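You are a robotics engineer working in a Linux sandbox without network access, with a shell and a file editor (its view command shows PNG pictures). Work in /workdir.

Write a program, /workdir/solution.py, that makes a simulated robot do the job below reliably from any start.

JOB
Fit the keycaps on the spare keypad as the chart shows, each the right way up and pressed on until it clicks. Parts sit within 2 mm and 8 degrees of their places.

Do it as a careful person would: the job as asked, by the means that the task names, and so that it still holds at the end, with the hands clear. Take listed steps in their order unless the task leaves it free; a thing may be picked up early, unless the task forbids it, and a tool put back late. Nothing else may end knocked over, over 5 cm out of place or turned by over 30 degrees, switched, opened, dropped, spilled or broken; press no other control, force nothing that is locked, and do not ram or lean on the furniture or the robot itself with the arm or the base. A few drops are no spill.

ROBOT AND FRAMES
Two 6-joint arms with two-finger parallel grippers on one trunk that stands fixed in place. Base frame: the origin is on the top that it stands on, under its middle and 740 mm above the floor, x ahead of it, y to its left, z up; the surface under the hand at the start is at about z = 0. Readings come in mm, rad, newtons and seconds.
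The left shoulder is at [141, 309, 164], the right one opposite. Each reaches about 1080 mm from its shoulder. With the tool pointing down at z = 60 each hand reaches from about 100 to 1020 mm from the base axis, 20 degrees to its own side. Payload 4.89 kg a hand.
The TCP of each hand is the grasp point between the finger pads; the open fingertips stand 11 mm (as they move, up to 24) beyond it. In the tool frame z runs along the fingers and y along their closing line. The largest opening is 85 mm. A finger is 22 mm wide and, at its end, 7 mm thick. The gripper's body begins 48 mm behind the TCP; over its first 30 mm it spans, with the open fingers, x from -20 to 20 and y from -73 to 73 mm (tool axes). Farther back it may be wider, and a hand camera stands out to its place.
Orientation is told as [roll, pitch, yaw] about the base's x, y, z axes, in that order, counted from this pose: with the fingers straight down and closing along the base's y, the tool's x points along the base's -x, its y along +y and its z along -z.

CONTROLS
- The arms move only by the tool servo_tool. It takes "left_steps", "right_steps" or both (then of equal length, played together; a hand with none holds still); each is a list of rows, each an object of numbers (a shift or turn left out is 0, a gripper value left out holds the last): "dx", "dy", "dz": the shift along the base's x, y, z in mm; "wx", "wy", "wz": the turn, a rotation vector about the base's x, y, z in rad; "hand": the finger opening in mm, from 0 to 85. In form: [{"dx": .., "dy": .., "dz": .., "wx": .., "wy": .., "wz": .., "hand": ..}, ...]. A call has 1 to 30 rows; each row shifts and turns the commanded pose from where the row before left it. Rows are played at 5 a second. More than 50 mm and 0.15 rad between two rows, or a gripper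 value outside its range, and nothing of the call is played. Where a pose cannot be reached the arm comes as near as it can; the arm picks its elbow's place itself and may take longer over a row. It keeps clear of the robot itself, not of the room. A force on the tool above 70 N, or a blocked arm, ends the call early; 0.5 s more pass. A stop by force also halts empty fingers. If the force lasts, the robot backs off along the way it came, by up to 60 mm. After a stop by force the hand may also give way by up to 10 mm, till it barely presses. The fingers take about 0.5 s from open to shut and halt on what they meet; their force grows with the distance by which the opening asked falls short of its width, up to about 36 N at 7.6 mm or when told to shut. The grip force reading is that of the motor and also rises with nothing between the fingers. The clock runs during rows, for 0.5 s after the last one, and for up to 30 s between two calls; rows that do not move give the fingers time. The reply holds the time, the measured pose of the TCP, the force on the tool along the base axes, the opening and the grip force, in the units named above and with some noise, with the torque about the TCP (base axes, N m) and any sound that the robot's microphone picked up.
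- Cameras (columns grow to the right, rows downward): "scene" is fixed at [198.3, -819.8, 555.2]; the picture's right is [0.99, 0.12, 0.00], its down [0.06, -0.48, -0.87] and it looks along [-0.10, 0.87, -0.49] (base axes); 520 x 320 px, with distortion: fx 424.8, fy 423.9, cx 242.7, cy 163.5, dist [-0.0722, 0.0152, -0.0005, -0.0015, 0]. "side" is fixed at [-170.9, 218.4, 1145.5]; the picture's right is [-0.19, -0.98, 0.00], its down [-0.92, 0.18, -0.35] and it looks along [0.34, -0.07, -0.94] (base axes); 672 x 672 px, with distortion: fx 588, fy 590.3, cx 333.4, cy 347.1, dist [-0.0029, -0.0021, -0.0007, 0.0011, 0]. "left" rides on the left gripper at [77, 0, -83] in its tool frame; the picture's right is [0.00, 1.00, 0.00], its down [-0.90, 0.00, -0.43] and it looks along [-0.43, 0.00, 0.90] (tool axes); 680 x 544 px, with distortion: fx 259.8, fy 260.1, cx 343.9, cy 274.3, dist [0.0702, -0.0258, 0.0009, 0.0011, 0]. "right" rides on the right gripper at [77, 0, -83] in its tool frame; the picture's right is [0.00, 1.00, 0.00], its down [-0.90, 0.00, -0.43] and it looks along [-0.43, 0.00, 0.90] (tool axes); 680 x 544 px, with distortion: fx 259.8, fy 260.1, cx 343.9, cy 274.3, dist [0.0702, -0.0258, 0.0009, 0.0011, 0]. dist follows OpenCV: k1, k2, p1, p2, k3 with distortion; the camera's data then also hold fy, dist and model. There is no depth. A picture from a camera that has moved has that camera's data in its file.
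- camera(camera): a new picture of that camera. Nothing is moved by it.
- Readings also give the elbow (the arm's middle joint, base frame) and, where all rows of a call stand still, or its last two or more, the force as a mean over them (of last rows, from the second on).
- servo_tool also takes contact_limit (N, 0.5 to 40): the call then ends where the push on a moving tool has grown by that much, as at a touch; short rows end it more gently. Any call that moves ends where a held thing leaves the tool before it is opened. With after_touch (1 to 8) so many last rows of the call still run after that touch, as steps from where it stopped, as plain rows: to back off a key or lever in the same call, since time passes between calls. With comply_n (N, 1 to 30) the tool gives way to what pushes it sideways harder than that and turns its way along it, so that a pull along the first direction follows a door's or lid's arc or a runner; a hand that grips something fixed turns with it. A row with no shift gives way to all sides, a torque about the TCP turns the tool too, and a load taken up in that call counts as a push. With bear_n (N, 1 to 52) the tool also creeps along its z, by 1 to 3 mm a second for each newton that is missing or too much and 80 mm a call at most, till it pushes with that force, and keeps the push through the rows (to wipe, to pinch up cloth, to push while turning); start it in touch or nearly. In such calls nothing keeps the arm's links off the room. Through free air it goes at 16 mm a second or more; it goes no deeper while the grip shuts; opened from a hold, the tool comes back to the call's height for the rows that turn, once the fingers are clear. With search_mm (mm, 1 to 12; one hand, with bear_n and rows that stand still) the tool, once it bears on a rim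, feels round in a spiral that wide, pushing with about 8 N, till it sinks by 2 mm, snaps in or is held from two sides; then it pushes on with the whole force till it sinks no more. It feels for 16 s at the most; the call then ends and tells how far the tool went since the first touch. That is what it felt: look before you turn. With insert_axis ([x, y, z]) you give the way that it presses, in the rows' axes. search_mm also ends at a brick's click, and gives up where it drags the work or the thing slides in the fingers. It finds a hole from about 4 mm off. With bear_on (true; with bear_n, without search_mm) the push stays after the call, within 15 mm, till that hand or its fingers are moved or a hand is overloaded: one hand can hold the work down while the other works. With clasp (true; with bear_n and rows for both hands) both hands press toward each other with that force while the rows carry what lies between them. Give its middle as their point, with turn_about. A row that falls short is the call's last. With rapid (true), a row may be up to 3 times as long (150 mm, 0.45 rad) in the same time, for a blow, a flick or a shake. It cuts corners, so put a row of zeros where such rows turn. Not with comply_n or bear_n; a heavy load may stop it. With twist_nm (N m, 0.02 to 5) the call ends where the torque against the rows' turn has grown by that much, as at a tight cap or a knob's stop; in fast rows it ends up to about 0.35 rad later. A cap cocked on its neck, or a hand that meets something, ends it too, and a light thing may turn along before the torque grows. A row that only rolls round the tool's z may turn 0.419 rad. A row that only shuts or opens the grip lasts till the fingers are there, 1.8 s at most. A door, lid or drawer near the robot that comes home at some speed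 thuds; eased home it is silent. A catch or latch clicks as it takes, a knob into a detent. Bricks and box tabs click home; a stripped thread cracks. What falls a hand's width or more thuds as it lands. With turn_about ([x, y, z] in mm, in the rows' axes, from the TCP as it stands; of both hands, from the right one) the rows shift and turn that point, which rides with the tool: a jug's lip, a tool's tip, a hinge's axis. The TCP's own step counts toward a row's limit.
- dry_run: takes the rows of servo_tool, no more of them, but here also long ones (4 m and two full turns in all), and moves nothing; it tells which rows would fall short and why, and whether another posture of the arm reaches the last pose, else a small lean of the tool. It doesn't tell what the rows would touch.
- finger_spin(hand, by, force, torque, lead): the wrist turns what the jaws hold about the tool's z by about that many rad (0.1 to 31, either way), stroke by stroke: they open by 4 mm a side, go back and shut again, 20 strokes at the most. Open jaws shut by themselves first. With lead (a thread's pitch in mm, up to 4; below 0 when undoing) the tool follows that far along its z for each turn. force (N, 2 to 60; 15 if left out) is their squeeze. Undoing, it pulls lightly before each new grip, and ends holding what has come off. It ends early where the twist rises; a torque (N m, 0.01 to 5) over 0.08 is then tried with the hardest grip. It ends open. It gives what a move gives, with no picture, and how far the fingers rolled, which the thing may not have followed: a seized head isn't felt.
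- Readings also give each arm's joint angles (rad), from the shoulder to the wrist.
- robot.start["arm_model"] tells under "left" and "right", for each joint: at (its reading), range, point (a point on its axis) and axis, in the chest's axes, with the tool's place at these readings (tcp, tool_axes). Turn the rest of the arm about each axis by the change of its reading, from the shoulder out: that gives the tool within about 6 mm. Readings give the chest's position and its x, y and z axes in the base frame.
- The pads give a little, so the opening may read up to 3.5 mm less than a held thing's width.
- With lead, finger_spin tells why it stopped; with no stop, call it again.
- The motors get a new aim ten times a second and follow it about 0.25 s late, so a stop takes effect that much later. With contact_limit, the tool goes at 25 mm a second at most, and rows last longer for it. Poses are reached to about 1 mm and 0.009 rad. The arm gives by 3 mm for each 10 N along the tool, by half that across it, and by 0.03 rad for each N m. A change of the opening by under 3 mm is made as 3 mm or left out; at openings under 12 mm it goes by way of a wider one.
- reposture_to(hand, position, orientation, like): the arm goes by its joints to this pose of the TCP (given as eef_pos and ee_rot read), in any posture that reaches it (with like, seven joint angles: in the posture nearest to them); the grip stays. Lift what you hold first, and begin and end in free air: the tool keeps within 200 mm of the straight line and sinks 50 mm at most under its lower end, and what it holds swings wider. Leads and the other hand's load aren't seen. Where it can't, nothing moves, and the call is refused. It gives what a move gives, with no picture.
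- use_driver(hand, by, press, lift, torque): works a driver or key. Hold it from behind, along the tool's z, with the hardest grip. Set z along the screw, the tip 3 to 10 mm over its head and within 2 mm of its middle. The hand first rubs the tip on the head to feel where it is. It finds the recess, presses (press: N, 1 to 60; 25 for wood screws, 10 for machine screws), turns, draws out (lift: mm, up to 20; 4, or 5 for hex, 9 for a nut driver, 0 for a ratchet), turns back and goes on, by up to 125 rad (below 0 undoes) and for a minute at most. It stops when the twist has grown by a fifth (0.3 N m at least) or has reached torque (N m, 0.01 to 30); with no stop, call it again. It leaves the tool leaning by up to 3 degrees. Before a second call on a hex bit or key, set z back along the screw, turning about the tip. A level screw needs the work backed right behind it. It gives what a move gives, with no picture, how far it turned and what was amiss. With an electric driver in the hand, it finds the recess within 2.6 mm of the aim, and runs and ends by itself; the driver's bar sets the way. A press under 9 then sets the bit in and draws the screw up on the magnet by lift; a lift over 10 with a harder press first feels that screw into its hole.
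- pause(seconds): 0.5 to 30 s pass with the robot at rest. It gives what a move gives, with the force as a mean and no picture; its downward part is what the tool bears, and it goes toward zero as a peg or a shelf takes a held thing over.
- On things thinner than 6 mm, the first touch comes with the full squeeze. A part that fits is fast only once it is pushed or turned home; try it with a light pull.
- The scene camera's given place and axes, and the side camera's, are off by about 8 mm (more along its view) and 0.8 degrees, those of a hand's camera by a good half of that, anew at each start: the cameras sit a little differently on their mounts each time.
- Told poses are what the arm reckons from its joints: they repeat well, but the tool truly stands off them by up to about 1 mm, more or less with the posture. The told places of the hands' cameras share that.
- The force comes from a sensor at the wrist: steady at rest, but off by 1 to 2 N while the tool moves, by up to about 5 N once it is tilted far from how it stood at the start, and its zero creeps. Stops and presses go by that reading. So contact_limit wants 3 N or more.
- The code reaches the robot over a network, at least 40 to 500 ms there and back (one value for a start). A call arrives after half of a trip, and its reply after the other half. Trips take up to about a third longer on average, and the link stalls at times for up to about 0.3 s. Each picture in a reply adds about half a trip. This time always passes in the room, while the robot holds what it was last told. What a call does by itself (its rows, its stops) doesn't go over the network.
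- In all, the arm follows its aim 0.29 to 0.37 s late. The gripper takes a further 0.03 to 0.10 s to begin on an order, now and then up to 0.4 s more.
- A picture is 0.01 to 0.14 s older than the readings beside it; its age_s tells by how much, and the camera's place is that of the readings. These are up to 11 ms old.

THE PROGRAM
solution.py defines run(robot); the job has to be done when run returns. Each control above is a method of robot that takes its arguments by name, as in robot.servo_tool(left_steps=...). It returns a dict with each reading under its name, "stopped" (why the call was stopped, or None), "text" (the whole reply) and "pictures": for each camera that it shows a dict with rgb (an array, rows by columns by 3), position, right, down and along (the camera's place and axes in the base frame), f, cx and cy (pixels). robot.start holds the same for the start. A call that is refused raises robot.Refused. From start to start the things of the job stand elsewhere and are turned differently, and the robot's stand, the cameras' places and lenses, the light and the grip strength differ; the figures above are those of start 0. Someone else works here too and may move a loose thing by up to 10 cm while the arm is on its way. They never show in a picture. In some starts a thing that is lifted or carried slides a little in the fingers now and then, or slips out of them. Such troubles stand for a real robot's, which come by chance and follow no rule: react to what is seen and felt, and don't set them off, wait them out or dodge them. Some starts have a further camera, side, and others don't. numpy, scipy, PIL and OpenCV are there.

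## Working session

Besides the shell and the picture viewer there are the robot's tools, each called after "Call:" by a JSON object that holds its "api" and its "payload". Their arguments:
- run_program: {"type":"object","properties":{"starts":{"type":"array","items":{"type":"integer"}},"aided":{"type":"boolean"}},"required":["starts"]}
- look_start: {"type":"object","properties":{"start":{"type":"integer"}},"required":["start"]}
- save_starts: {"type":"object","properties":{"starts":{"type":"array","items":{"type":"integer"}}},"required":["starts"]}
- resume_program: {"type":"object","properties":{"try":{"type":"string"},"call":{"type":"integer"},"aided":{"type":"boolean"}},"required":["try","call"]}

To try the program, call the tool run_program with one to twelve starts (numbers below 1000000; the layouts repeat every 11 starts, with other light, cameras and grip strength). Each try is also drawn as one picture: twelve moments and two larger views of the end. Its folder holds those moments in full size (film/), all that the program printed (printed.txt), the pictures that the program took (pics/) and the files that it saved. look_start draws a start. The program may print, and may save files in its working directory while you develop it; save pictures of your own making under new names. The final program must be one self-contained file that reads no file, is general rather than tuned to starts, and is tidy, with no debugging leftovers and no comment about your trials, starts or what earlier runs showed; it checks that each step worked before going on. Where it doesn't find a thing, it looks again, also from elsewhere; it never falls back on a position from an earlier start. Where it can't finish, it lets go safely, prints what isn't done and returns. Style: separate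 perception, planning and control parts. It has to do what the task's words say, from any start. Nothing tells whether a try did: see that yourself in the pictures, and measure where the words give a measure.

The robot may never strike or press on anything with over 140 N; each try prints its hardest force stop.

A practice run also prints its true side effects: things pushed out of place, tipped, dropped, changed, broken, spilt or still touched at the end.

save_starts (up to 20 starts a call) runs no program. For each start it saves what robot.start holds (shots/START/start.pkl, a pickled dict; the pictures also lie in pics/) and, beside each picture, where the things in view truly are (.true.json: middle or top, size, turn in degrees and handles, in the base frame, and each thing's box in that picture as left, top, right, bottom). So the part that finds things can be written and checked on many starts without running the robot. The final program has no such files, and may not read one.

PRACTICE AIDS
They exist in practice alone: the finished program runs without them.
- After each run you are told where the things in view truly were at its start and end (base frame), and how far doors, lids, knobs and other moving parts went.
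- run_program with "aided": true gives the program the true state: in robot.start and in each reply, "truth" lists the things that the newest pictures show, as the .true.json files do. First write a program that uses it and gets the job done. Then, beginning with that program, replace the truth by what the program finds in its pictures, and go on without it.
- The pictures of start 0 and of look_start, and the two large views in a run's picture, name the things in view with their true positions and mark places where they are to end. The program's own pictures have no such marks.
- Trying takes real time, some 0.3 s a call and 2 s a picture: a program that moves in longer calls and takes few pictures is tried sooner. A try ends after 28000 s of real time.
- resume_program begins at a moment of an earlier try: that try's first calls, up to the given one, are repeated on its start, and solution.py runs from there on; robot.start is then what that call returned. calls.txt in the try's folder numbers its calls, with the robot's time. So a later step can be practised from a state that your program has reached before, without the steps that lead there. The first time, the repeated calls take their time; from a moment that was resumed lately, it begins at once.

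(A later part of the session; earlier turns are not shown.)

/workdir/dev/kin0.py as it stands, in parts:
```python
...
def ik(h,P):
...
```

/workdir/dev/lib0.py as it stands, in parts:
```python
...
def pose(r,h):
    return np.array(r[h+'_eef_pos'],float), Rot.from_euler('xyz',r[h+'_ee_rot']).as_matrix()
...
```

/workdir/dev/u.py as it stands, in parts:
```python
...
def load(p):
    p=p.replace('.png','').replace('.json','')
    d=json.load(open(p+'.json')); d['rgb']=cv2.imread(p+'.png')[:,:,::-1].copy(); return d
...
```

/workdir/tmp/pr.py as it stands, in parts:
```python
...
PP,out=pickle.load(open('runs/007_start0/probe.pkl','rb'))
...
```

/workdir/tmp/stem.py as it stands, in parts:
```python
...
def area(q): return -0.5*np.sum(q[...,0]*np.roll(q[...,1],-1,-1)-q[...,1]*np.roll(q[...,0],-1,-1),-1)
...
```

View /workdir/tmp/a.png

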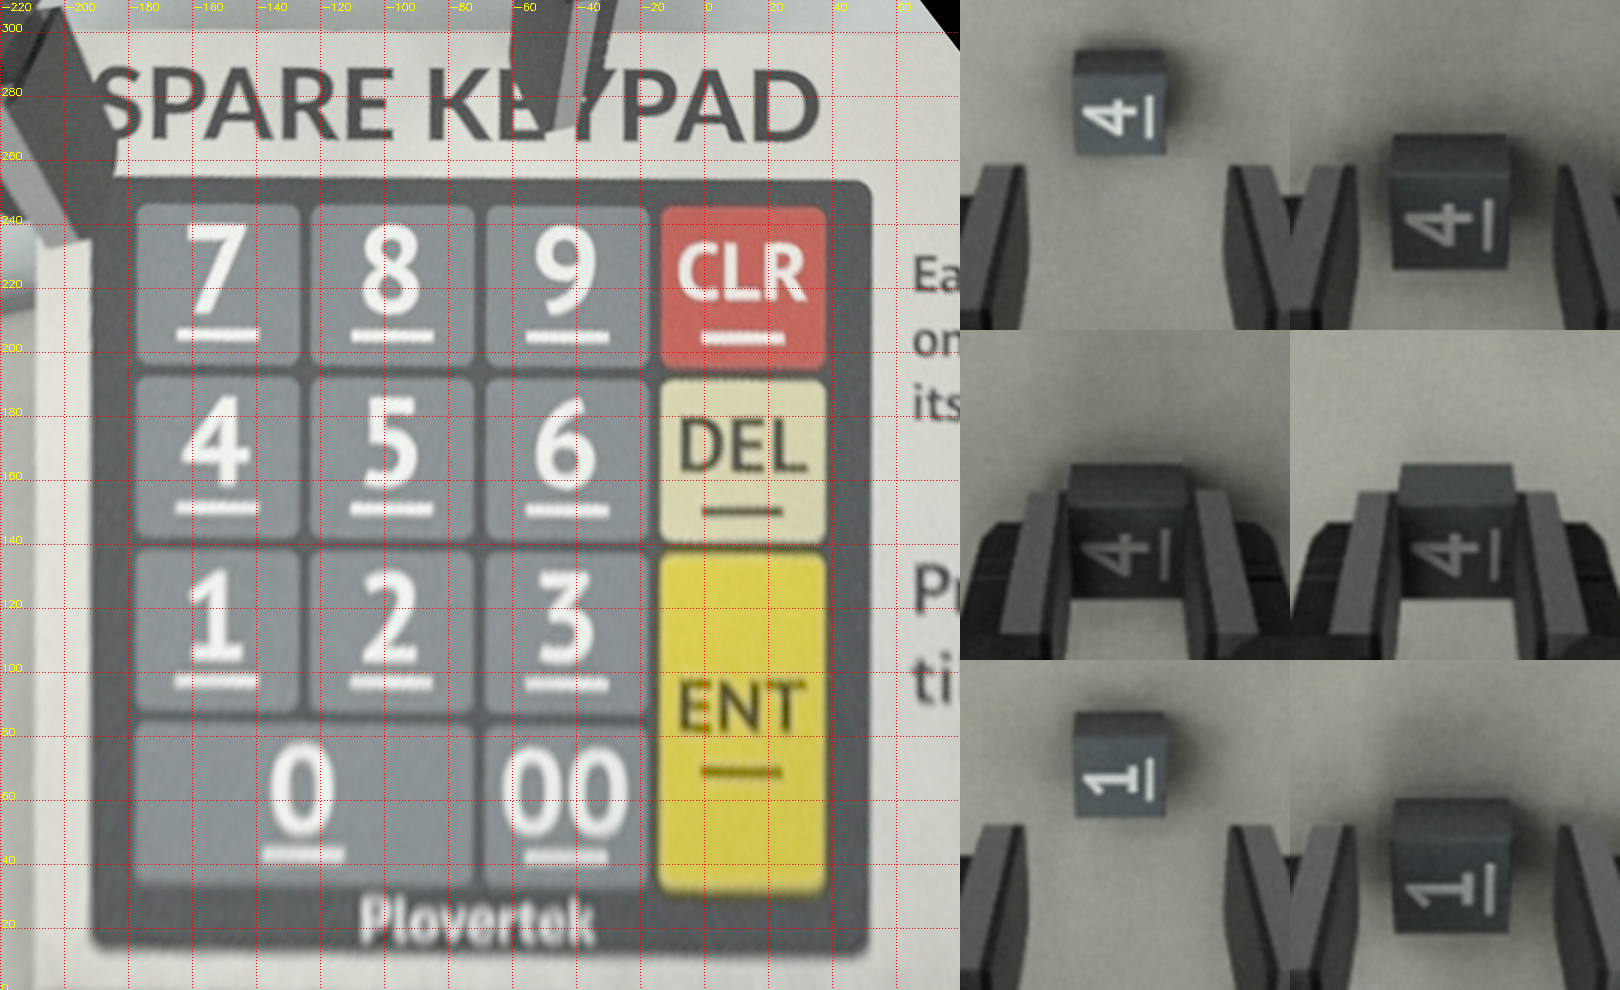

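```bash
cd /workdir; mkdir -p src; cat > src/a_head.py <<'EOF'
"""Fit the loose keycaps on the spare keypad as its chart shows.

Units are mm, rad and N, in the robot's base frame unless said otherwise.
A pose is a tool's [x, y, z, roll, pitch, yaw]; a frame is a 4x4 matrix.
The frames of the keypad and of a cap have x to the reader's right, y away
from the reader and z up.
"""
import base64
import itertools
from dataclasses import dataclass

import cv2
import numpy as np
from scipy.ndimage import map_coordinates
from scipy.optimize import least_squares, linear_sum_assignment
from scipy.sparse.csgraph import dijkstra
from scipy.spatial.transform import Rotation
from scipy.special import ndtr

# =============================================================================
# The parts
# =============================================================================

NAMES = ("0", "1", "2", "3", "4", "5", "6", "7", "8", "9", "00", "CLR", "DEL", "ENT")
PITCH = 25.0
CAP_WIDTH = 20.0
CAP_HEIGHT = 14.0
STEM_TOP = 36.0
FITTED_TOP = 40.0
KEYPAD_BOXES = (  # lowest and highest corner of the case, key field, card rail and screw tabs
    ((-84, -78, 0), (64, 64, 22)),
    ((-48, -48, 0), (48, 48, FITTED_TOP)),
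    ((-83, -75, 0), (-66, 59, 30)),
    ((-107, -20, 0), (87, 5, 6)),
)
CHART_WIDTH, CHART_LENGTH, CHART_FOOT, CHART_LEAN = 420.0, 300.0, 5.0, np.radians(60)
CHART_PANEL = ((-191.0, 11.0), (52.0, 254.0))  # the dark picture of the keypad on the board
CHART_KEYS, CHART_PITCH = (-70.0, 139.0), 54.5  # middle and pitch of its keys


def keys_spanned(name):
    """Columns and rows of stems that a cap covers."""
    return {"0": (2, 1), "ENT": (1, 2)}.get(name, (1, 1))


def cap_size(name):
    return np.append(CAP_WIDTH + PITCH * (np.array(keys_spanned(name)) - 1), CAP_HEIGHT)


def cell_offset(column, row):
    """Place of a cell, in pitches from the middle of the key field; row 0 is the far one."""
    return np.array([column - 1.5, 1.5 - row])


# =============================================================================
# Geometry
# =============================================================================

TOOL_DOWN = np.diag([-1.0, 1.0, -1.0])
SQUARE = np.array([[1.0, 1.0], [-1.0, 1.0], [-1.0, -1.0], [1.0, -1.0]])


def wrap(angle):
    return (angle + np.pi) % (2 * np.pi) - np.pi


def frame(position, axes=None):
    result = np.eye(4)
    result[:3, 3] = position
    if axes is not None:
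        result[:3, :3] = axes
    return result


def level_frame(x, y, z, yaw):
    c, s = np.cos(yaw), np.sin(yaw)
    return np.array([[c, -s, 0, x], [s, c, 0, y], [0, 0, 1, z], [0, 0, 0, 1.0]])


def nudge(motion):
    """Frame of a shift and a rotation vector."""
    return frame(motion[:3], cv2.Rodrigues(np.array(motion[3:6], float))[0])


def apply(matrix, points):
    return np.asarray(points, float) @ matrix[:3, :3].T + matrix[:3, 3]


def inverse(matrix):
    return frame(-matrix[:3, 3] @ matrix[:3, :3], matrix[:3, :3].T)


def yaw_of(matrix):
    return np.arctan2(matrix[1, 0], matrix[0, 0])


def tool_axes(poses):
    return Rotation.from_euler("xyz", np.asarray(poses)[..., 3:]).as_matrix() @ TOOL_DOWN


def tool_frame(pose):
    return frame(pose[:3], tool_axes(pose))


def tool_pose(matrix):
    return np.append(matrix[:3, 3], Rotation.from_matrix(matrix[:3, :3] @ TOOL_DOWN).as_euler("xyz"))


def make_pose(x, y, z, yaw=0.0, pitch=0.0, roll=0.0):
    return np.array([x, y, z, roll, pitch, yaw], float)


def raised(pose, height):
    return pose + [0, 0, height, 0, 0, 0]


def backed(pose, distance):
    """The pose drawn back along the fingers."""
    return np.append(pose[:3] - distance * tool_axes(pose)[:, 2], pose[3:])


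def grid(*axes):
    """All combinations of the given values, one to a row."""
    return np.stack(np.meshgrid(*axes, indexing="ij"), -1).reshape(-1, len(axes)).astype(float)


def box_distance(points, low, high):
    """Signed distance from a box along the axes."""
    low, high = np.asarray(low, float), np.asarray(high, float)
    beyond = np.abs(points - (low + high) / 2) - (high - low) / 2
    return np.linalg.norm(np.maximum(beyond, 0), axis=-1) + np.minimum(beyond.max(-1), 0)


def segment_distance(points, start, end):
    span, offset = end - start, points - start
    share = np.clip((offset * span).sum(-1) / (span * span).sum(-1), 0, 1)
    return np.linalg.norm(offset - share[..., None] * span, axis=-1)


def column_distance(points, x, y, radius, top):
    """Distance from an upright cylinder that stands on the table."""
    outward = np.hypot(points[..., 0] - x, points[..., 1] - y) - radius
    upward = points[..., 2] - top
    return np.hypot(np.maximum(outward, 0), np.maximum(upward, 0)) + np.minimum(np.maximum(outward, upward), 0)

EOF
cat > src/c_plan.py <<'EOF'

# =============================================================================
# Planning
# =============================================================================

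MIRROR = {"right": np.array([1.0, 1.0, 1.0]), "left": np.array([1.0, -1.0, 1.0])}
ARM_BASE = np.array([60.0, -420.0, 164.0])  # of the right arm; the left one is its mirror image
UPPER_ARM, FOREARM, WRIST_SIDE, WRIST_AHEAD, WRIST_TO_TCP = 425.0, 392.0, 134.0, 100.0, 242.0
JOINT_LOW = np.array([-2.93, -1.6, 0.2, -1.1, -2.9, -3.0])
JOINT_HIGH = np.array([2.93, 1.9, 2.82, 4.7, 2.9, 3.0])
TIP_REACH = 23.4  # of nearly shut fingers beyond the TCP
UP = np.array([0.0, 0.0, 1.0])


def solve_arm(hand, poses):
    """Joint angles for tool poses, and the links as capsules (start, end, radius).

    The yaw of a pose is not wrapped: it also tells how far the wrist is wound.
    A pose out of reach gets angles outside the joints' ranges.
    """
    mirror = MIRROR[hand]
    axes = tool_axes(poses)
    tool_x, tool_z = axes[:, :, 0] * mirror, axes[:, :, 2] * mirror
    wrist = poses[:, :3] * mirror - WRIST_TO_TCP * tool_z - ARM_BASE
    radius = np.maximum(np.hypot(wrist[:, 0], wrist[:, 1]), WRIST_SIDE)
    pan = wrap(np.arctan2(wrist[:, 1], wrist[:, 0]) - np.arcsin(WRIST_SIDE / radius))
    ahead = np.stack([np.cos(pan), np.sin(pan), 0 * pan], 1)
    side = np.cross(UP, ahead)
    lean = np.arctan2(-(tool_z * ahead).sum(1), -tool_z[:, 2])
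    link = ahead * np.cos(lean)[:, None] - UP * np.sin(lean)[:, None]
    knee = wrist - WRIST_AHEAD * link
    out, high = (knee * ahead).sum(1), knee[:, 2]
    bend = np.arccos(np.clip((out**2 + high**2 - UPPER_ARM**2 - FOREARM**2) / (2 * UPPER_ARM * FOREARM), -1, 1))
    lift = np.arctan2(out, high) - np.arctan2(FOREARM * np.sin(bend), UPPER_ARM + FOREARM * np.cos(bend))
    wound = pan - mirror[1] * poses[:, 5]
    spin = wound + wrap(np.arctan2((np.cross(tool_x, link) * tool_z).sum(1), -(link * tool_x).sum(1)) - wound)
    joints = np.stack([pan, lift, bend, lift + bend - lean, np.arccos((tool_z * side).sum(1)), spin], 1)
    elbow = UPPER_ARM * (ahead * np.sin(lift)[:, None] + UP * np.cos(lift)[:, None])
    links = {
        "column": (0 * side - 100 * UP, 0 * side + 20 * UP, 60),
        "shoulder": (38 * side, 158 * side, 60),
        "upper arm": (138 * side, 138 * side + 0.94 * elbow, 50),
        "elbow": (elbow + 27 * side, elbow + 147 * side, 55),
        "forearm": (elbow + 7 * side, knee - 127 * side, 40),
        "wrist 1": (knee - 147 * side, knee - 7 * side, 40),
        "wrist 2": (knee - 10 * link, wrist + 10 * link, 40),
    }
    return joints, {name: ((a + ARM_BASE) * mirror, (b + ARM_BASE) * mirror, r) for name, (a, b, r) in links.items()}


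def unwound(hand, pose):
    """The same pose with its yaw counted so that the wrist is wound least."""
    pan = MIRROR[hand][1] * solve_arm(hand, pose[None])[0][0, 0]
    return np.append(pose[:5], pan + wrap(pose[5] - pan))


def swung_out(hand, pan):
    """Pose high over the table with the arm turned on its base by pan."""
    c, s, mirror = np.cos(pan), np.sin(pan), MIRROR[hand]
    place = ARM_BASE + [400 * c - WRIST_SIDE * s, 400 * s + WRIST_SIDE * c, 236]
    return make_pose(*(place * mirror), yaw=mirror[1] * pan)


def finger_points(opening):
    """Points on the outline of both fingers, in the tool's frame."""
    tip = TIP_REACH - 57.2 + np.sqrt(57.5**2 - (opening / 2 - 5.7) ** 2)
    return np.array([(x, sign * (opening / 2 + y), tip - back)
                     for back in (0, 5, 15, 26, 37) for y in (0, 12.5 if back else 7.5)
                     for x in (-11, -4, 4, 11) for sign in (-1, 1)])


def gripper_spheres(opening):
    """Middles and radii of spheres that cover the gripper behind its fingers, with its camera."""
    half = opening / 2
    spheres = [(0, 0, z, 41) for z in range(-115, -270, -30)] + [(82, 0, -94, 20), (55, 0, -110, 9)]
    for sign in (-1, 1):
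        spheres += [(-45, 8 * sign, z, 18) for z in (-88, -105)]
        spheres += [(0, sign * y, z, 11) for y, z in np.linspace((half + 22, -24), (56 + half / 6, -64), 4)]
        spheres += [(x, sign * y, z, 10) for x in (-10, 10) for y, z in np.linspace((half + 6, -18), (14, -62), 4)]
        spheres += [(0, sign * 46, -72, 11), (0, sign * 24, -80, 21)]
    spheres = np.array(spheres, float)
    return spheres[:, :3], spheres[:, 3]


def cap_points(name):
    half = cap_size(name) / 2
    return grid(*(np.linspace(-h, h, 2 + int(h // 8)) for h in half))


def sweep(start, end):
    """Closely spaced poses from one pose to another."""
    change = end - start
    count = max(np.linalg.norm(change[:3]) / 7, np.linalg.norm(change[3:]) / 0.06)
    return np.linspace(start, end, int(count) + 2)


@dataclass
class Load:
    """A cap in the fingers and its frame in the tool's."""
    name: str
    frame: np.ndarray


class Planner:
    """Tells how much room one arm has among the things of the scene, and finds ways for it."""

    def __init__(self, scene, hand, idle_pose):
        self.scene, self.hand = scene, hand
        self.idle = solve_arm("left" if hand == "right" else "right", idle_pose[None])[1]
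        self.random = np.random.default_rng(0)

    def room(self, poses, opening, load=None, spare=None):
        """For each pose the least clearance beyond the safety margins; below 0 it is too tight.

        The cap named spare is not counted as an obstacle.
        """
        poses = np.atleast_2d(poses)
        joints, links = solve_arm(self.hand, poses)
        turn = tool_axes(poses).transpose(0, 2, 1)
        middles, radii = gripper_spheres(opening)
        fine = finger_points(opening)
        if load is not None:
            fine, spare = np.vstack([fine, apply(load.frame, cap_points(load.name))]), load.name
        fine, gripper = (points @ turn + poses[:, None, :3] for points in (fine, middles))

        def beads(name, count):
            start, end, radius = links[name]
            return np.linspace(start, end, count).transpose(1, 0, 2), np.full(count, radius)

        def joined(*groups):
            return np.concatenate([g[0] for g in groups], 1), np.concatenate([g[1] for g in groups])

        def from_links(points, chosen):
            return np.min([segment_distance(points, a[:, None], b[:, None]) - r for a, b, r in chosen], 0)

        hand = joined((fine[:, ::3], np.zeros(fine[:, ::3].shape[1])), (gripper, radii))
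        wrist = joined(beads("wrist 1", 5), beads("wrist 2", 5))
        whole = joined(hand, wrist, beads("forearm", 10), beads("elbow", 3), beads("upper arm", 9))
        own = [links[name] for name in ("column", "shoulder", "upper arm")]
        bases = [column_distance(hand[0], *(ARM_BASE * m)[:2], 75, 100) for m in MIRROR.values()]
        gaps = [
            300 * np.minimum(joints - JOINT_LOW, JOINT_HIGH - joints),
            from_links(hand[0], own) - hand[1] - 26,
            from_links(wrist[0], own) - wrist[1] - 40,
            np.min(bases, 0) - hand[1] - 18,
            from_links(whole[0], self.idle.values()) - whole[1] - 20,
            self.scene.mast_distance(whole[0]) - whole[1] - 5,
            self.scene.chart_distance(whole[0]) - whole[1] - 12,
            self.scene.keypad_distance(gripper) - radii - 5,
            gripper[..., 2] - radii - CAP_HEIGHT - 4,
        ]
        room = np.min([gap.min(1) for gap in gaps], 0)
        low = fine[..., 2].min(1) < FITTED_TOP + 2 * CAP_HEIGHT
        if low.any():
            near = np.minimum(self.scene.keypad_distance(fine[low]), self.scene.caps_distance(fine[low], spare))
            room[low] = np.minimum(room[low], near.min(1) - 1)
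        return room

    def route(self, start, goal, opening, load=None, caution=0.0):
        """Poses to pass on the way to the goal, from a lazily checked roadmap; None if there is no way."""
        def room(poses):
            return self.room(poses, opening, load)

        def passable(a, b, room_a, room_b):
            poses = sweep(a, b)
            travelled = np.linspace(0, 1, len(poses)) * np.linalg.norm((b - a) * weights)
            wanted = np.minimum(min(room_a, 4) - 0.5 + travelled / 20, min(room_b, 4) - 0.5 + travelled[::-1] / 20)
            return (room(poses) >= np.minimum(wanted, 3) + caution * (travelled > 30) * (travelled[::-1] > 30)).all()

        weights = np.array([1, 1, 2, 150, 150, 60])
        nodes = np.array([start, goal])
        for count in (0, 120, 500):
            nodes = np.vstack([nodes[:2], self._waypoints(start, goal, count)])
            rooms = room(nodes)
            keep = (rooms > 4 + caution) | (np.arange(len(nodes)) < 2)
            nodes, rooms = nodes[keep], rooms[keep]
            cost = np.linalg.norm((nodes[:, None] - nodes) * weights, axis=-1) + 40
            checked = set()
            for _ in range(count + 1):
                before = dijkstra(cost, indices=0, return_predecessors=True)[1]
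                if before[1] < 0:
                    break
                path = [1]
                while path[0] != 0:
                    path.insert(0, before[path[0]])
                for a, b in zip(path, path[1:]):
                    if (a, b) not in checked and not passable(nodes[a], nodes[b], rooms[a], rooms[b]):
                        cost[a, b] = cost[b, a] = 0
                        break
                    checked.add((a, b))
                else:
                    return list(nodes[path[1:]])
        return None

    def _waypoints(self, start, goal, count):
        """Random poses, half of them near the straight way and half anywhere over the work area."""
        uniform = self.random.uniform
        ends = self.random.choice([0, 0, 1, 1, 0.25, 0.5, 0.75], (count, 1))
        poses = start + ends * (goal - start)
        poses[:, :2] += self.random.normal(size=(count, 2)) * uniform(10, 120, (count, 1))
        poses[:, 2] += self.random.choice([0, 0, 20, 60, 150], count)
        poses[1::2, :2] = uniform((100, -350), (380, 350), (count // 2, 2))
        poses[1::4, 2] = uniform(min(start[2], goal[2]), 400, len(poses[1::4]))
        poses[::3, 5] = start[5] + self.random.choice([0, 0.5, 1], len(poses[::3])) * (goal[5] - start[5])
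        return poses

EOF
cat > src/b2_scene.py <<'EOF'

# =============================================================================
# The scene
# =============================================================================

@dataclass
class Cap:
    """A loose cap: the frame is at its middle, and the score tells how surely it was recognised."""
    name: str
    frame: np.ndarray
    score: float = 1.0


class Scene:
    """What is known of the things on the table."""

    def __init__(self):
        self.keypad = None
        self.chart = None
        self.cells = {}
        self.loose = {}

    @staticmethod
    def mast_distance(points):
        """Distance from the robot's camera mast: its foot, its plate and its pole."""
        return np.min([
            column_distance(points, 0, 0, 51, 40),
            column_distance(points, 0, 0, 44, 80),
            box_distance(points, (-125, -28, 79), (75, 28, 98)),
            segment_distance(points, np.array([0, 0, 98.0]), np.array([-200, 0, 920.0])) - 22,
        ], 0)

    def chart_distance(self, points):
        """Distance from the chart with its stand; until it is found, from wherever it might be."""
        if self.chart is None:
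            return box_distance(points, (240, -450, 0), (700, 350, 270))
        board = apply(inverse(self.chart), points)
        return np.max([board[..., 2], np.abs(board[..., 0]) - CHART_WIDTH / 2,
                       points[..., 2] - CHART_FOOT - CHART_LENGTH * np.sin(CHART_LEAN)], 0)

    def keypad_distance(self, points):
        if self.keypad is None:
            return points[..., 2] - FITTED_TOP
        local = apply(inverse(self.keypad), points)
        return np.min([box_distance(local, low, high) for low, high in KEYPAD_BOXES], 0)

    def caps_distance(self, points, spare=None):
        distance = np.full(points.shape[:-1], 100.0)
        flat = points.reshape(-1, 3)
        for cap in self.loose.values():
            if cap.name != spare and box_distance(cap.frame[:3, 3], flat.min(0), flat.max(0)) < 50:
                half = cap_size(cap.name) / 2
                distance = np.minimum(distance, box_distance(apply(inverse(cap.frame), points), -half, half))
        return distance

EOF
cat > tmp/pr2.py <<'EOF'
exec(open('tmp/pr.py').read().split("if __name__")[0])
for f in ('a_head','b2_scene','c_plan'): exec(open(f'src/{f}.py').read())
sc=Scene(); sc.keypad=level_frame(2000,0,0,0); sc.chart=frame((3000,0,0),Rotation.from_euler('xz',[60,-90],degrees=True).as_matrix())
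pl=Planner(sc,'right',PP['left'])
P=np.array([d[1] for d in D]); 
print(np.abs(solve_arm('right',P)[0]-ik('right',P)[0][:,[0,1,3,4,5,6]]).max())
t=time.time(); r=pl.room(P,32); print(time.time()-t,len(P))
for k in range(3):
    for why in set(d[2] for d in D):
        s=[x for x,d in zip(r,D) if d[0]==k and d[2]==why]
        if s: print(k,why,len(s),np.percentile(s,[0,5,25,50,75,90,97,100]))
t=time.time(); r=pl.room(P[:20],32); print(time.time()-t)
EOF
python3 tmp/pr2.py
```

```text
0.001953899542459059
0.051964759826660156 413
0 the arm would meet the robot's body 131 [-23.7 -21.  -18.  -13.5 -10.2  -5.5   2.3   4.5]
1 the arm would meet the other arm 112 [-23.8 -17.9 -12.3  -8.6  -5.8  -1.8   0.5   5.6]
1 the arm would meet the robot's body 36 [-18.5 -10.2  -5.3  -3.2   1.9   4.6   8.3   8.6]
2 the arm can't take that pose from this posture 1 [-22.9 -22.9 -22.9 -22.9 -22.9 -22.9 -22.9 -22.9]
2 free 31 [-12.2  -1.7  11.1  17.1  28.6  34.4  52.4  63.4]
2 joint 6 at its end (1 is at the shoulder) 1 [-25. -25. -25. -25. -25. -25. -25. -25.]
2 the arm would meet the robot's body 101 [-23.2 -12.2  -3.7  -2.7  -1.3  -0.4   0.9   3.2]
0.0030982494354248047
```

```bash
cd /workdir; ls; ls src dev tmp runs; cat src/a_head.py; cat src/b2_scene.py
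```

```text
dev
pics
runs
shots
solution.py
src
start0
tmp
dev:
e1.py
e2.py
e3.py
e4.py
e5.py
kin0.py
lib0.py
mos.py
u.py

runs:
002_start1
003_start0
004_start0
005_start0
006_start0
007_start0
008_start0

src:
a_head.py
b2_scene.py
c_plan.py

tmp:
a.png
all.png
b.png
cal0.pkl
pr.py
pr2.py
scene0.png
side0.png
side1.png
side2.png
side3.png
side4.png
stem.py
t.py
"""Fit the loose keycaps on the spare keypad as its chart shows.

Units are mm, rad and N, in the robot's base frame unless said otherwise.
A pose is a tool's [x, y, z, roll, pitch, yaw]; a frame is a 4x4 matrix.
The frames of the keypad and of a cap have x to the reader's right, y away
from the reader and z up.
"""
import base64
import itertools
from dataclasses import dataclass

import cv2
import numpy as np
from scipy.ndimage import map_coordinates
from scipy.optimize import least_squares, linear_sum_assignment
from scipy.sparse.csgraph import dijkstra
from scipy.spatial.transform import Rotation
from scipy.special import ndtr

# =============================================================================
# The parts
# =============================================================================

NAMES = ("0", "1", "2", "3", "4", "5", "6", "7", "8", "9", "00", "CLR", "DEL", "ENT")
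PITCH = 25.0
CAP_WIDTH = 20.0
CAP_HEIGHT = 14.0
STEM_TOP = 36.0
FITTED_TOP = 40.0
KEYPAD_BOXES = (  # lowest and highest corner of the case, key field, card rail and screw tabs
    ((-84, -78, 0), (64, 64, 22)),
    ((-48, -48, 0), (48, 48, FITTED_TOP)),
    ((-83, -75, 0), (-66, 59, 30)),
    ((-107, -20, 0), (87, 5, 6)),
)
CHART_WIDTH, CHART_LENGTH, CHART_FOOT, CHART_LEAN = 420.0, 300.0, 5.0, np.radians(60)
CHART_PANEL = ((-191.0, 11.0), (52.0, 254.0))  # the dark picture of the keypad on the board
CHART_KEYS, CHART_PITCH = (-70.0, 139.0), 54.5  # middle and pitch of its keys


def keys_spanned(name):
    """Columns and rows of stems that a cap covers."""
    return {"0": (2, 1), "ENT": (1, 2)}.get(name, (1, 1))


def cap_size(name):
    return np.append(CAP_WIDTH + PITCH * (np.array(keys_spanned(name)) - 1), CAP_HEIGHT)


def cell_offset(column, row):
    """Place of a cell, in pitches from the middle of the key field; row 0 is the far one."""
    return np.array([column - 1.5, 1.5 - row])


# =============================================================================
# Geometry
# =============================================================================

TOOL_DOWN = np.diag([-1.0, 1.0, -1.0])
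SQUARE = np.array([[1.0, 1.0], [-1.0, 1.0], [-1.0, -1.0], [1.0, -1.0]])


def wrap(angle):
    return (angle + np.pi) % (2 * np.pi) - np.pi


def frame(position, axes=None):
    result = np.eye(4)
    result[:3, 3] = position
    if axes is not None:
        result[:3, :3] = axes
    return result


def level_frame(x, y, z, yaw):
    c, s = np.cos(yaw), np.sin(yaw)
    return np.array([[c, -s, 0, x], [s, c, 0, y], [0, 0, 1, z], [0, 0, 0, 1.0]])


def nudge(motion):
    """Frame of a shift and a rotation vector."""
    return frame(motion[:3], cv2.Rodrigues(np.array(motion[3:6], float))[0])


def apply(matrix, points):
    return np.asarray(points, float) @ matrix[:3, :3].T + matrix[:3, 3]


def inverse(matrix):
    return frame(-matrix[:3, 3] @ matrix[:3, :3], matrix[:3, :3].T)


def yaw_of(matrix):
    return np.arctan2(matrix[1, 0], matrix[0, 0])


def tool_axes(poses):
    return Rotation.from_euler("xyz", np.asarray(poses)[..., 3:]).as_matrix() @ TOOL_DOWN


def tool_frame(pose):
    return frame(pose[:3], tool_axes(pose))


def tool_pose(matrix):
    return np.append(matrix[:3, 3], Rotation.from_matrix(matrix[:3, :3] @ TOOL_DOWN).as_euler("xyz"))


def make_pose(x, y, z, yaw=0.0, pitch=0.0, roll=0.0):
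    return np.array([x, y, z, roll, pitch, yaw], float)


def raised(pose, height):
    return pose + [0, 0, height, 0, 0, 0]


def backed(pose, distance):
    """The pose drawn back along the fingers."""
    return np.append(pose[:3] - distance * tool_axes(pose)[:, 2], pose[3:])


def grid(*axes):
    """All combinations of the given values, one to a row."""
    return np.stack(np.meshgrid(*axes, indexing="ij"), -1).reshape(-1, len(axes)).astype(float)


def box_distance(points, low, high):
    """Signed distance from a box along the axes."""
    low, high = np.asarray(low, float), np.asarray(high, float)
    beyond = np.abs(points - (low + high) / 2) - (high - low) / 2
    return np.linalg.norm(np.maximum(beyond, 0), axis=-1) + np.minimum(beyond.max(-1), 0)


def segment_distance(points, start, end):
    span, offset = end - start, points - start
    share = np.clip((offset * span).sum(-1) / (span * span).sum(-1), 0, 1)
    return np.linalg.norm(offset - share[..., None] * span, axis=-1)


def column_distance(points, x, y, radius, top):
    """Distance from an upright cylinder that stands on the table."""
    outward = np.hypot(points[..., 0] - x, points[..., 1] - y) - radius
    upward = points[..., 2] - top
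    return np.hypot(np.maximum(outward, 0), np.maximum(upward, 0)) + np.minimum(np.maximum(outward, upward), 0)


# =============================================================================
# The scene
# =============================================================================

@dataclass
class Cap:
    """A loose cap: the frame is at its middle, and the score tells how surely it was recognised."""
    name: str
    frame: np.ndarray
    score: float = 1.0


class Scene:
    """What is known of the things on the table."""

    def __init__(self):
        self.keypad = None
        self.chart = None
        self.cells = {}
        self.loose = {}

    @staticmethod
    def mast_distance(points):
        """Distance from the robot's camera mast: its foot, its plate and its pole."""
        return np.min([
            column_distance(points, 0, 0, 51, 40),
            column_distance(points, 0, 0, 44, 80),
            box_distance(points, (-125, -28, 79), (75, 28, 98)),
            segment_distance(points, np.array([0, 0, 98.0]), np.array([-200, 0, 920.0])) - 22,
        ], 0)

    def chart_distance(self, points):
        """Distance from the chart with its stand; until it is found, from wherever it might be."""
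        if self.chart is None:
            return box_distance(points, (240, -450, 0), (700, 350, 270))
        board = apply(inverse(self.chart), points)
        return np.max([board[..., 2], np.abs(board[..., 0]) - CHART_WIDTH / 2,
                       points[..., 2] - CHART_FOOT - CHART_LENGTH * np.sin(CHART_LEAN)], 0)

    def keypad_distance(self, points):
        if self.keypad is None:
            return points[..., 2] - FITTED_TOP
        local = apply(inverse(self.keypad), points)
        return np.min([box_distance(local, low, high) for low, high in KEYPAD_BOXES], 0)

    def caps_distance(self, points, spare=None):
        distance = np.full(points.shape[:-1], 100.0)
        flat = points.reshape(-1, 3)
        for cap in self.loose.values():
            if cap.name != spare and box_distance(cap.frame[:3, 3], flat.min(0), flat.max(0)) < 50:
                half = cap_size(cap.name) / 2
                distance = np.minimum(distance, box_distance(apply(inverse(cap.frame), points), -half, half))
        return distance
```

```bash
cd /workdir; cat src/c_plan.py; cat dev/u.py
```

```text
# =============================================================================
# Planning
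# =============================================================================

MIRROR = {"right": np.array([1.0, 1.0, 1.0]), "left": np.array([1.0, -1.0, 1.0])}
ARM_BASE = np.array([60.0, -420.0, 164.0])  # of the right arm; the left one is its mirror image
UPPER_ARM, FOREARM, WRIST_SIDE, WRIST_AHEAD, WRIST_TO_TCP = 425.0, 392.0, 134.0, 100.0, 242.0
JOINT_LOW = np.array([-2.93, -1.6, 0.2, -1.1, -2.9, -3.0])
JOINT_HIGH = np.array([2.93, 1.9, 2.82, 4.7, 2.9, 3.0])
TIP_REACH = 23.4  # of nearly shut fingers beyond the TCP
UP = np.array([0.0, 0.0, 1.0])


def solve_arm(hand, poses):
    """Joint angles for tool poses, and the links as capsules (start, end, radius).

    The yaw of a pose is not wrapped: it also tells how far the wrist is wound.
    A pose out of reach gets angles outside the joints' ranges.
    """
    mirror = MIRROR[hand]
    axes = tool_axes(poses)
    tool_x, tool_z = axes[:, :, 0] * mirror, axes[:, :, 2] * mirror
    wrist = poses[:, :3] * mirror - WRIST_TO_TCP * tool_z - ARM_BASE
    radius = np.maximum(np.hypot(wrist[:, 0], wrist[:, 1]), WRIST_SIDE)
    pan = wrap(np.arctan2(wrist[:, 1], wrist[:, 0]) - np.arcsin(WRIST_SIDE / radius))
    ahead = np.stack([np.cos(pan), np.sin(pan), 0 * pan], 1)
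    side = np.cross(UP, ahead)
    lean = np.arctan2(-(tool_z * ahead).sum(1), -tool_z[:, 2])
    link = ahead * np.cos(lean)[:, None] - UP * np.sin(lean)[:, None]
    knee = wrist - WRIST_AHEAD * link
    out, high = (knee * ahead).sum(1), knee[:, 2]
    bend = np.arccos(np.clip((out**2 + high**2 - UPPER_ARM**2 - FOREARM**2) / (2 * UPPER_ARM * FOREARM), -1, 1))
    lift = np.arctan2(out, high) - np.arctan2(FOREARM * np.sin(bend), UPPER_ARM + FOREARM * np.cos(bend))
    wound = pan - mirror[1] * poses[:, 5]
    spin = wound + wrap(np.arctan2((np.cross(tool_x, link) * tool_z).sum(1), -(link * tool_x).sum(1)) - wound)
    joints = np.stack([pan, lift, bend, lift + bend - lean, np.arccos((tool_z * side).sum(1)), spin], 1)
    elbow = UPPER_ARM * (ahead * np.sin(lift)[:, None] + UP * np.cos(lift)[:, None])
    links = {
        "column": (0 * side - 100 * UP, 0 * side + 20 * UP, 60),
        "shoulder": (38 * side, 158 * side, 60),
        "upper arm": (138 * side, 138 * side + 0.94 * elbow, 50),
        "elbow": (elbow + 27 * side, elbow + 147 * side, 55),
        "forearm": (elbow + 7 * side, knee - 127 * side, 40),
        "wrist 1": (knee - 147 * side, knee - 7 * side, 40),
        "wrist 2": (knee - 10 * link, wrist + 10 * link, 40),
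    }
    return joints, {name: ((a + ARM_BASE) * mirror, (b + ARM_BASE) * mirror, r) for name, (a, b, r) in links.items()}


def unwound(hand, pose):
    """The same pose with its yaw counted so that the wrist is wound least."""
    pan = MIRROR[hand][1] * solve_arm(hand, pose[None])[0][0, 0]
    return np.append(pose[:5], pan + wrap(pose[5] - pan))


def swung_out(hand, pan):
    """Pose high over the table with the arm turned on its base by pan."""
    c, s, mirror = np.cos(pan), np.sin(pan), MIRROR[hand]
    place = ARM_BASE + [400 * c - WRIST_SIDE * s, 400 * s + WRIST_SIDE * c, 236]
    return make_pose(*(place * mirror), yaw=mirror[1] * pan)


def finger_points(opening):
    """Points on the outline of both fingers, in the tool's frame."""
    tip = TIP_REACH - 57.2 + np.sqrt(57.5**2 - (opening / 2 - 5.7) ** 2)
    return np.array([(x, sign * (opening / 2 + y), tip - back)
                     for back in (0, 5, 15, 26, 37) for y in (0, 12.5 if back else 7.5)
                     for x in (-11, -4, 4, 11) for sign in (-1, 1)])


def gripper_spheres(opening):
    """Middles and radii of spheres that cover the gripper behind its fingers, with its camera."""
    half = opening / 2
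    spheres = [(0, 0, z, 41) for z in range(-115, -270, -30)] + [(82, 0, -94, 20), (55, 0, -110, 9)]
    for sign in (-1, 1):
        spheres += [(-45, 8 * sign, z, 18) for z in (-88, -105)]
        spheres += [(0, sign * y, z, 11) for y, z in np.linspace((half + 22, -24), (56 + half / 6, -64), 4)]
        spheres += [(x, sign * y, z, 10) for x in (-10, 10) for y, z in np.linspace((half + 6, -18), (14, -62), 4)]
        spheres += [(0, sign * 46, -72, 11), (0, sign * 24, -80, 21)]
    spheres = np.array(spheres, float)
    return spheres[:, :3], spheres[:, 3]


def cap_points(name):
    half = cap_size(name) / 2
    return grid(*(np.linspace(-h, h, 2 + int(h // 8)) for h in half))


def sweep(start, end):
    """Closely spaced poses from one pose to another."""
    change = end - start
    count = max(np.linalg.norm(change[:3]) / 7, np.linalg.norm(change[3:]) / 0.06)
    return np.linspace(start, end, int(count) + 2)


@dataclass
class Load:
    """A cap in the fingers and its frame in the tool's."""
    name: str
    frame: np.ndarray


class Planner:
    """Tells how much room one arm has among the things of the scene, and finds ways for it."""

    def __init__(self, scene, hand, idle_pose):
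        self.scene, self.hand = scene, hand
        self.idle = solve_arm("left" if hand == "right" else "right", idle_pose[None])[1]
        self.random = np.random.default_rng(0)

    def room(self, poses, opening, load=None, spare=None):
        """For each pose the least clearance beyond the safety margins; below 0 it is too tight.

        The cap named spare is not counted as an obstacle.
        """
        poses = np.atleast_2d(poses)
        joints, links = solve_arm(self.hand, poses)
        turn = tool_axes(poses).transpose(0, 2, 1)
        middles, radii = gripper_spheres(opening)
        fine = finger_points(opening)
        if load is not None:
            fine, spare = np.vstack([fine, apply(load.frame, cap_points(load.name))]), load.name
        fine, gripper = (points @ turn + poses[:, None, :3] for points in (fine, middles))

        def beads(name, count):
            start, end, radius = links[name]
            return np.linspace(start, end, count).transpose(1, 0, 2), np.full(count, radius)

        def joined(*groups):
            return np.concatenate([g[0] for g in groups], 1), np.concatenate([g[1] for g in groups])

        def from_links(points, chosen):
            return np.min([segment_distance(points, a[:, None], b[:, None]) - r for a, b, r in chosen], 0)

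        hand = joined((fine[:, ::3], np.zeros(fine[:, ::3].shape[1])), (gripper, radii))
        wrist = joined(beads("wrist 1", 5), beads("wrist 2", 5))
        whole = joined(hand, wrist, beads("forearm", 10), beads("elbow", 3), beads("upper arm", 9))
        own = [links[name] for name in ("column", "shoulder", "upper arm")]
        bases = [column_distance(hand[0], *(ARM_BASE * m)[:2], 75, 100) for m in MIRROR.values()]
        gaps = [
            300 * np.minimum(joints - JOINT_LOW, JOINT_HIGH - joints),
            from_links(hand[0], own) - hand[1] - 26,
            from_links(wrist[0], own) - wrist[1] - 40,
            np.min(bases, 0) - hand[1] - 18,
            from_links(whole[0], self.idle.values()) - whole[1] - 20,
            self.scene.mast_distance(whole[0]) - whole[1] - 5,
            self.scene.chart_distance(whole[0]) - whole[1] - 12,
            self.scene.keypad_distance(gripper) - radii - 5,
            gripper[..., 2] - radii - CAP_HEIGHT - 4,
        ]
        room = np.min([gap.min(1) for gap in gaps], 0)
        low = fine[..., 2].min(1) < FITTED_TOP + 2 * CAP_HEIGHT
        if low.any():
            near = np.minimum(self.scene.keypad_distance(fine[low]), self.scene.caps_distance(fine[low], spare))
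            room[low] = np.minimum(room[low], near.min(1) - 1)
        return room

    def route(self, start, goal, opening, load=None, caution=0.0):
        """Poses to pass on the way to the goal, from a lazily checked roadmap; None if there is no way."""
        def room(poses):
            return self.room(poses, opening, load)

        def passable(a, b, room_a, room_b):
            poses = sweep(a, b)
            travelled = np.linspace(0, 1, len(poses)) * np.linalg.norm((b - a) * weights)
            wanted = np.minimum(min(room_a, 4) - 0.5 + travelled / 20, min(room_b, 4) - 0.5 + travelled[::-1] / 20)
            return (room(poses) >= np.minimum(wanted, 3) + caution * (travelled > 30) * (travelled[::-1] > 30)).all()

        weights = np.array([1, 1, 2, 150, 150, 60])
        nodes = np.array([start, goal])
        for count in (0, 120, 500):
            nodes = np.vstack([nodes[:2], self._waypoints(start, goal, count)])
            rooms = room(nodes)
            keep = (rooms > 4 + caution) | (np.arange(len(nodes)) < 2)
            nodes, rooms = nodes[keep], rooms[keep]
            cost = np.linalg.norm((nodes[:, None] - nodes) * weights, axis=-1) + 40
            checked = set()
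            for _ in range(count + 1):
                before = dijkstra(cost, indices=0, return_predecessors=True)[1]
                if before[1] < 0:
                    break
                path = [1]
                while path[0] != 0:
                    path.insert(0, before[path[0]])
                for a, b in zip(path, path[1:]):
                    if (a, b) not in checked and not passable(nodes[a], nodes[b], rooms[a], rooms[b]):
                        cost[a, b] = cost[b, a] = 0
                        break
                    checked.add((a, b))
                else:
                    return list(nodes[path[1:]])
        return None

    def _waypoints(self, start, goal, count):
        """Random poses, half of them near the straight way and half anywhere over the work area."""
        uniform = self.random.uniform
        ends = self.random.choice([0, 0, 1, 1, 0.25, 0.5, 0.75], (count, 1))
        poses = start + ends * (goal - start)
        poses[:, :2] += self.random.normal(size=(count, 2)) * uniform(10, 120, (count, 1))
        poses[:, 2] += self.random.choice([0, 0, 20, 60, 150], count)
        poses[1::2, :2] = uniform((100, -350), (380, 350), (count // 2, 2))
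        poses[1::4, 2] = uniform(min(start[2], goal[2]), 400, len(poses[1::4]))
        poses[::3, 5] = start[5] + self.random.choice([0, 0.5, 1], len(poses[::3])) * (goal[5] - start[5])
        return poses

import json,cv2,numpy as np,pickle,glob
np.set_printoptions(precision=2,suppress=True,linewidth=200)
def load(p):
    p=p.replace('.png','').replace('.json','')
    d=json.load(open(p+'.json')); d['rgb']=cv2.imread(p+'.png')[:,:,::-1].copy(); return d
def KR(c):
    K=np.array([[c['f'],0,c['cx']],[0,c.get('fy',c['f']),c['cy']],[0,0,1.]])
    R=np.array([c['right'],c['down'],c['along']],float)
    return K,R,np.array(c['position'],float),np.array(c.get('dist',[0]*5),float)
def proj(c,P):
    K,R,t,d=KR(c); P=np.asarray(P,float); q=(P.reshape(-1,3)-t)@R.T
    x=q[:,0]/q[:,2]; y=q[:,1]/q[:,2]; r2=x*x+y*y; k=1+d[0]*r2+d[1]*r2*r2+d[4]*r2**3
    xd=x*k+2*d[2]*x*y+d[3]*(r2+2*x*x); yd=y*k+d[2]*(r2+2*y*y)+2*d[3]*x*y
    return np.stack([K[0,0]*xd+K[0,2],K[1,1]*yd+K[1,2]],-1).reshape(P.shape[:-1]+(2,))
def rays(c,uv):
    K,R,t,d=KR(c); uv=np.asarray(uv,float).reshape(-1,1,2)
    n=cv2.undistortPointsIter(uv,K,d,None,None,(3,50,1e-9)).reshape(-1,2)
    v=np.c_[n,np.ones(len(n))]@R
    return t,v/np.linalg.norm(v,axis=1,keepdims=True)
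def onz(c,uv,z):
    t,v=rays(c,uv); return t+v*((z-t[2])/v[:,2])[:,None]
def tri(obs):
    A=np.zeros((3,3));b=np.zeros(3)
    for c,uv in obs:
        t,v=rays(c,uv); M=np.eye(3)-np.outer(v[0],v[0]); A+=M; b+=M@t
    p=np.linalg.solve(A,b)
    return p,[float(np.linalg.norm(proj(c,p)-uv)) for c,uv in obs]
def ortho(c,x0,x1,y0,y1,z,s):
    xs=np.arange(x1,x0,-1/s); ys=np.arange(y1,y0,-1/s)
    X,Y=np.meshgrid(xs,ys,indexing='ij'); uv=proj(c,np.stack([X,Y,np.full_like(X,z)],-1)).astype(np.float32)
    return cv2.remap(c['rgb'],uv[...,0],uv[...,1],cv2.INTER_CUBIC)
def save(n,im): cv2.imwrite(n,im[:,:,::-1] if im.ndim==3 else im)
def plane(c,o,eu,ev,u0,u1,v0,v1,s,grid=20):
    us=np.arange(u0,u1,1/s); vs=np.arange(v1,v0,-1/s)
    V,U=np.meshgrid(vs,us,indexing='ij')
    uv=proj(c,np.array(o)+U[...,None]*np.array(eu)+V[...,None]*np.array(ev)).astype(np.float32)
    im=cv2.remap(c['rgb'],uv[...,0],uv[...,1],cv2.INTER_CUBIC)
    im=(255*(im/255.)**0.6).astype(np.uint8)
    for u in range(int(np.ceil(u0/grid))*grid,int(u1),grid):
        x=int((u-u0)*s); im[::3,x]=(255,0,0); cv2.putText(im,str(u),(x+1,10),0,0.35,(255,255,0),1)
    for v in range(int(np.ceil(v0/grid))*grid,int(v1),grid):
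        y=min(int((v1-v)*s),len(im)-1); im[y,::3]=(255,0,0); cv2.putText(im,str(v),(1,y-1),0,0.35,(255,255,0),1)
    return im
```

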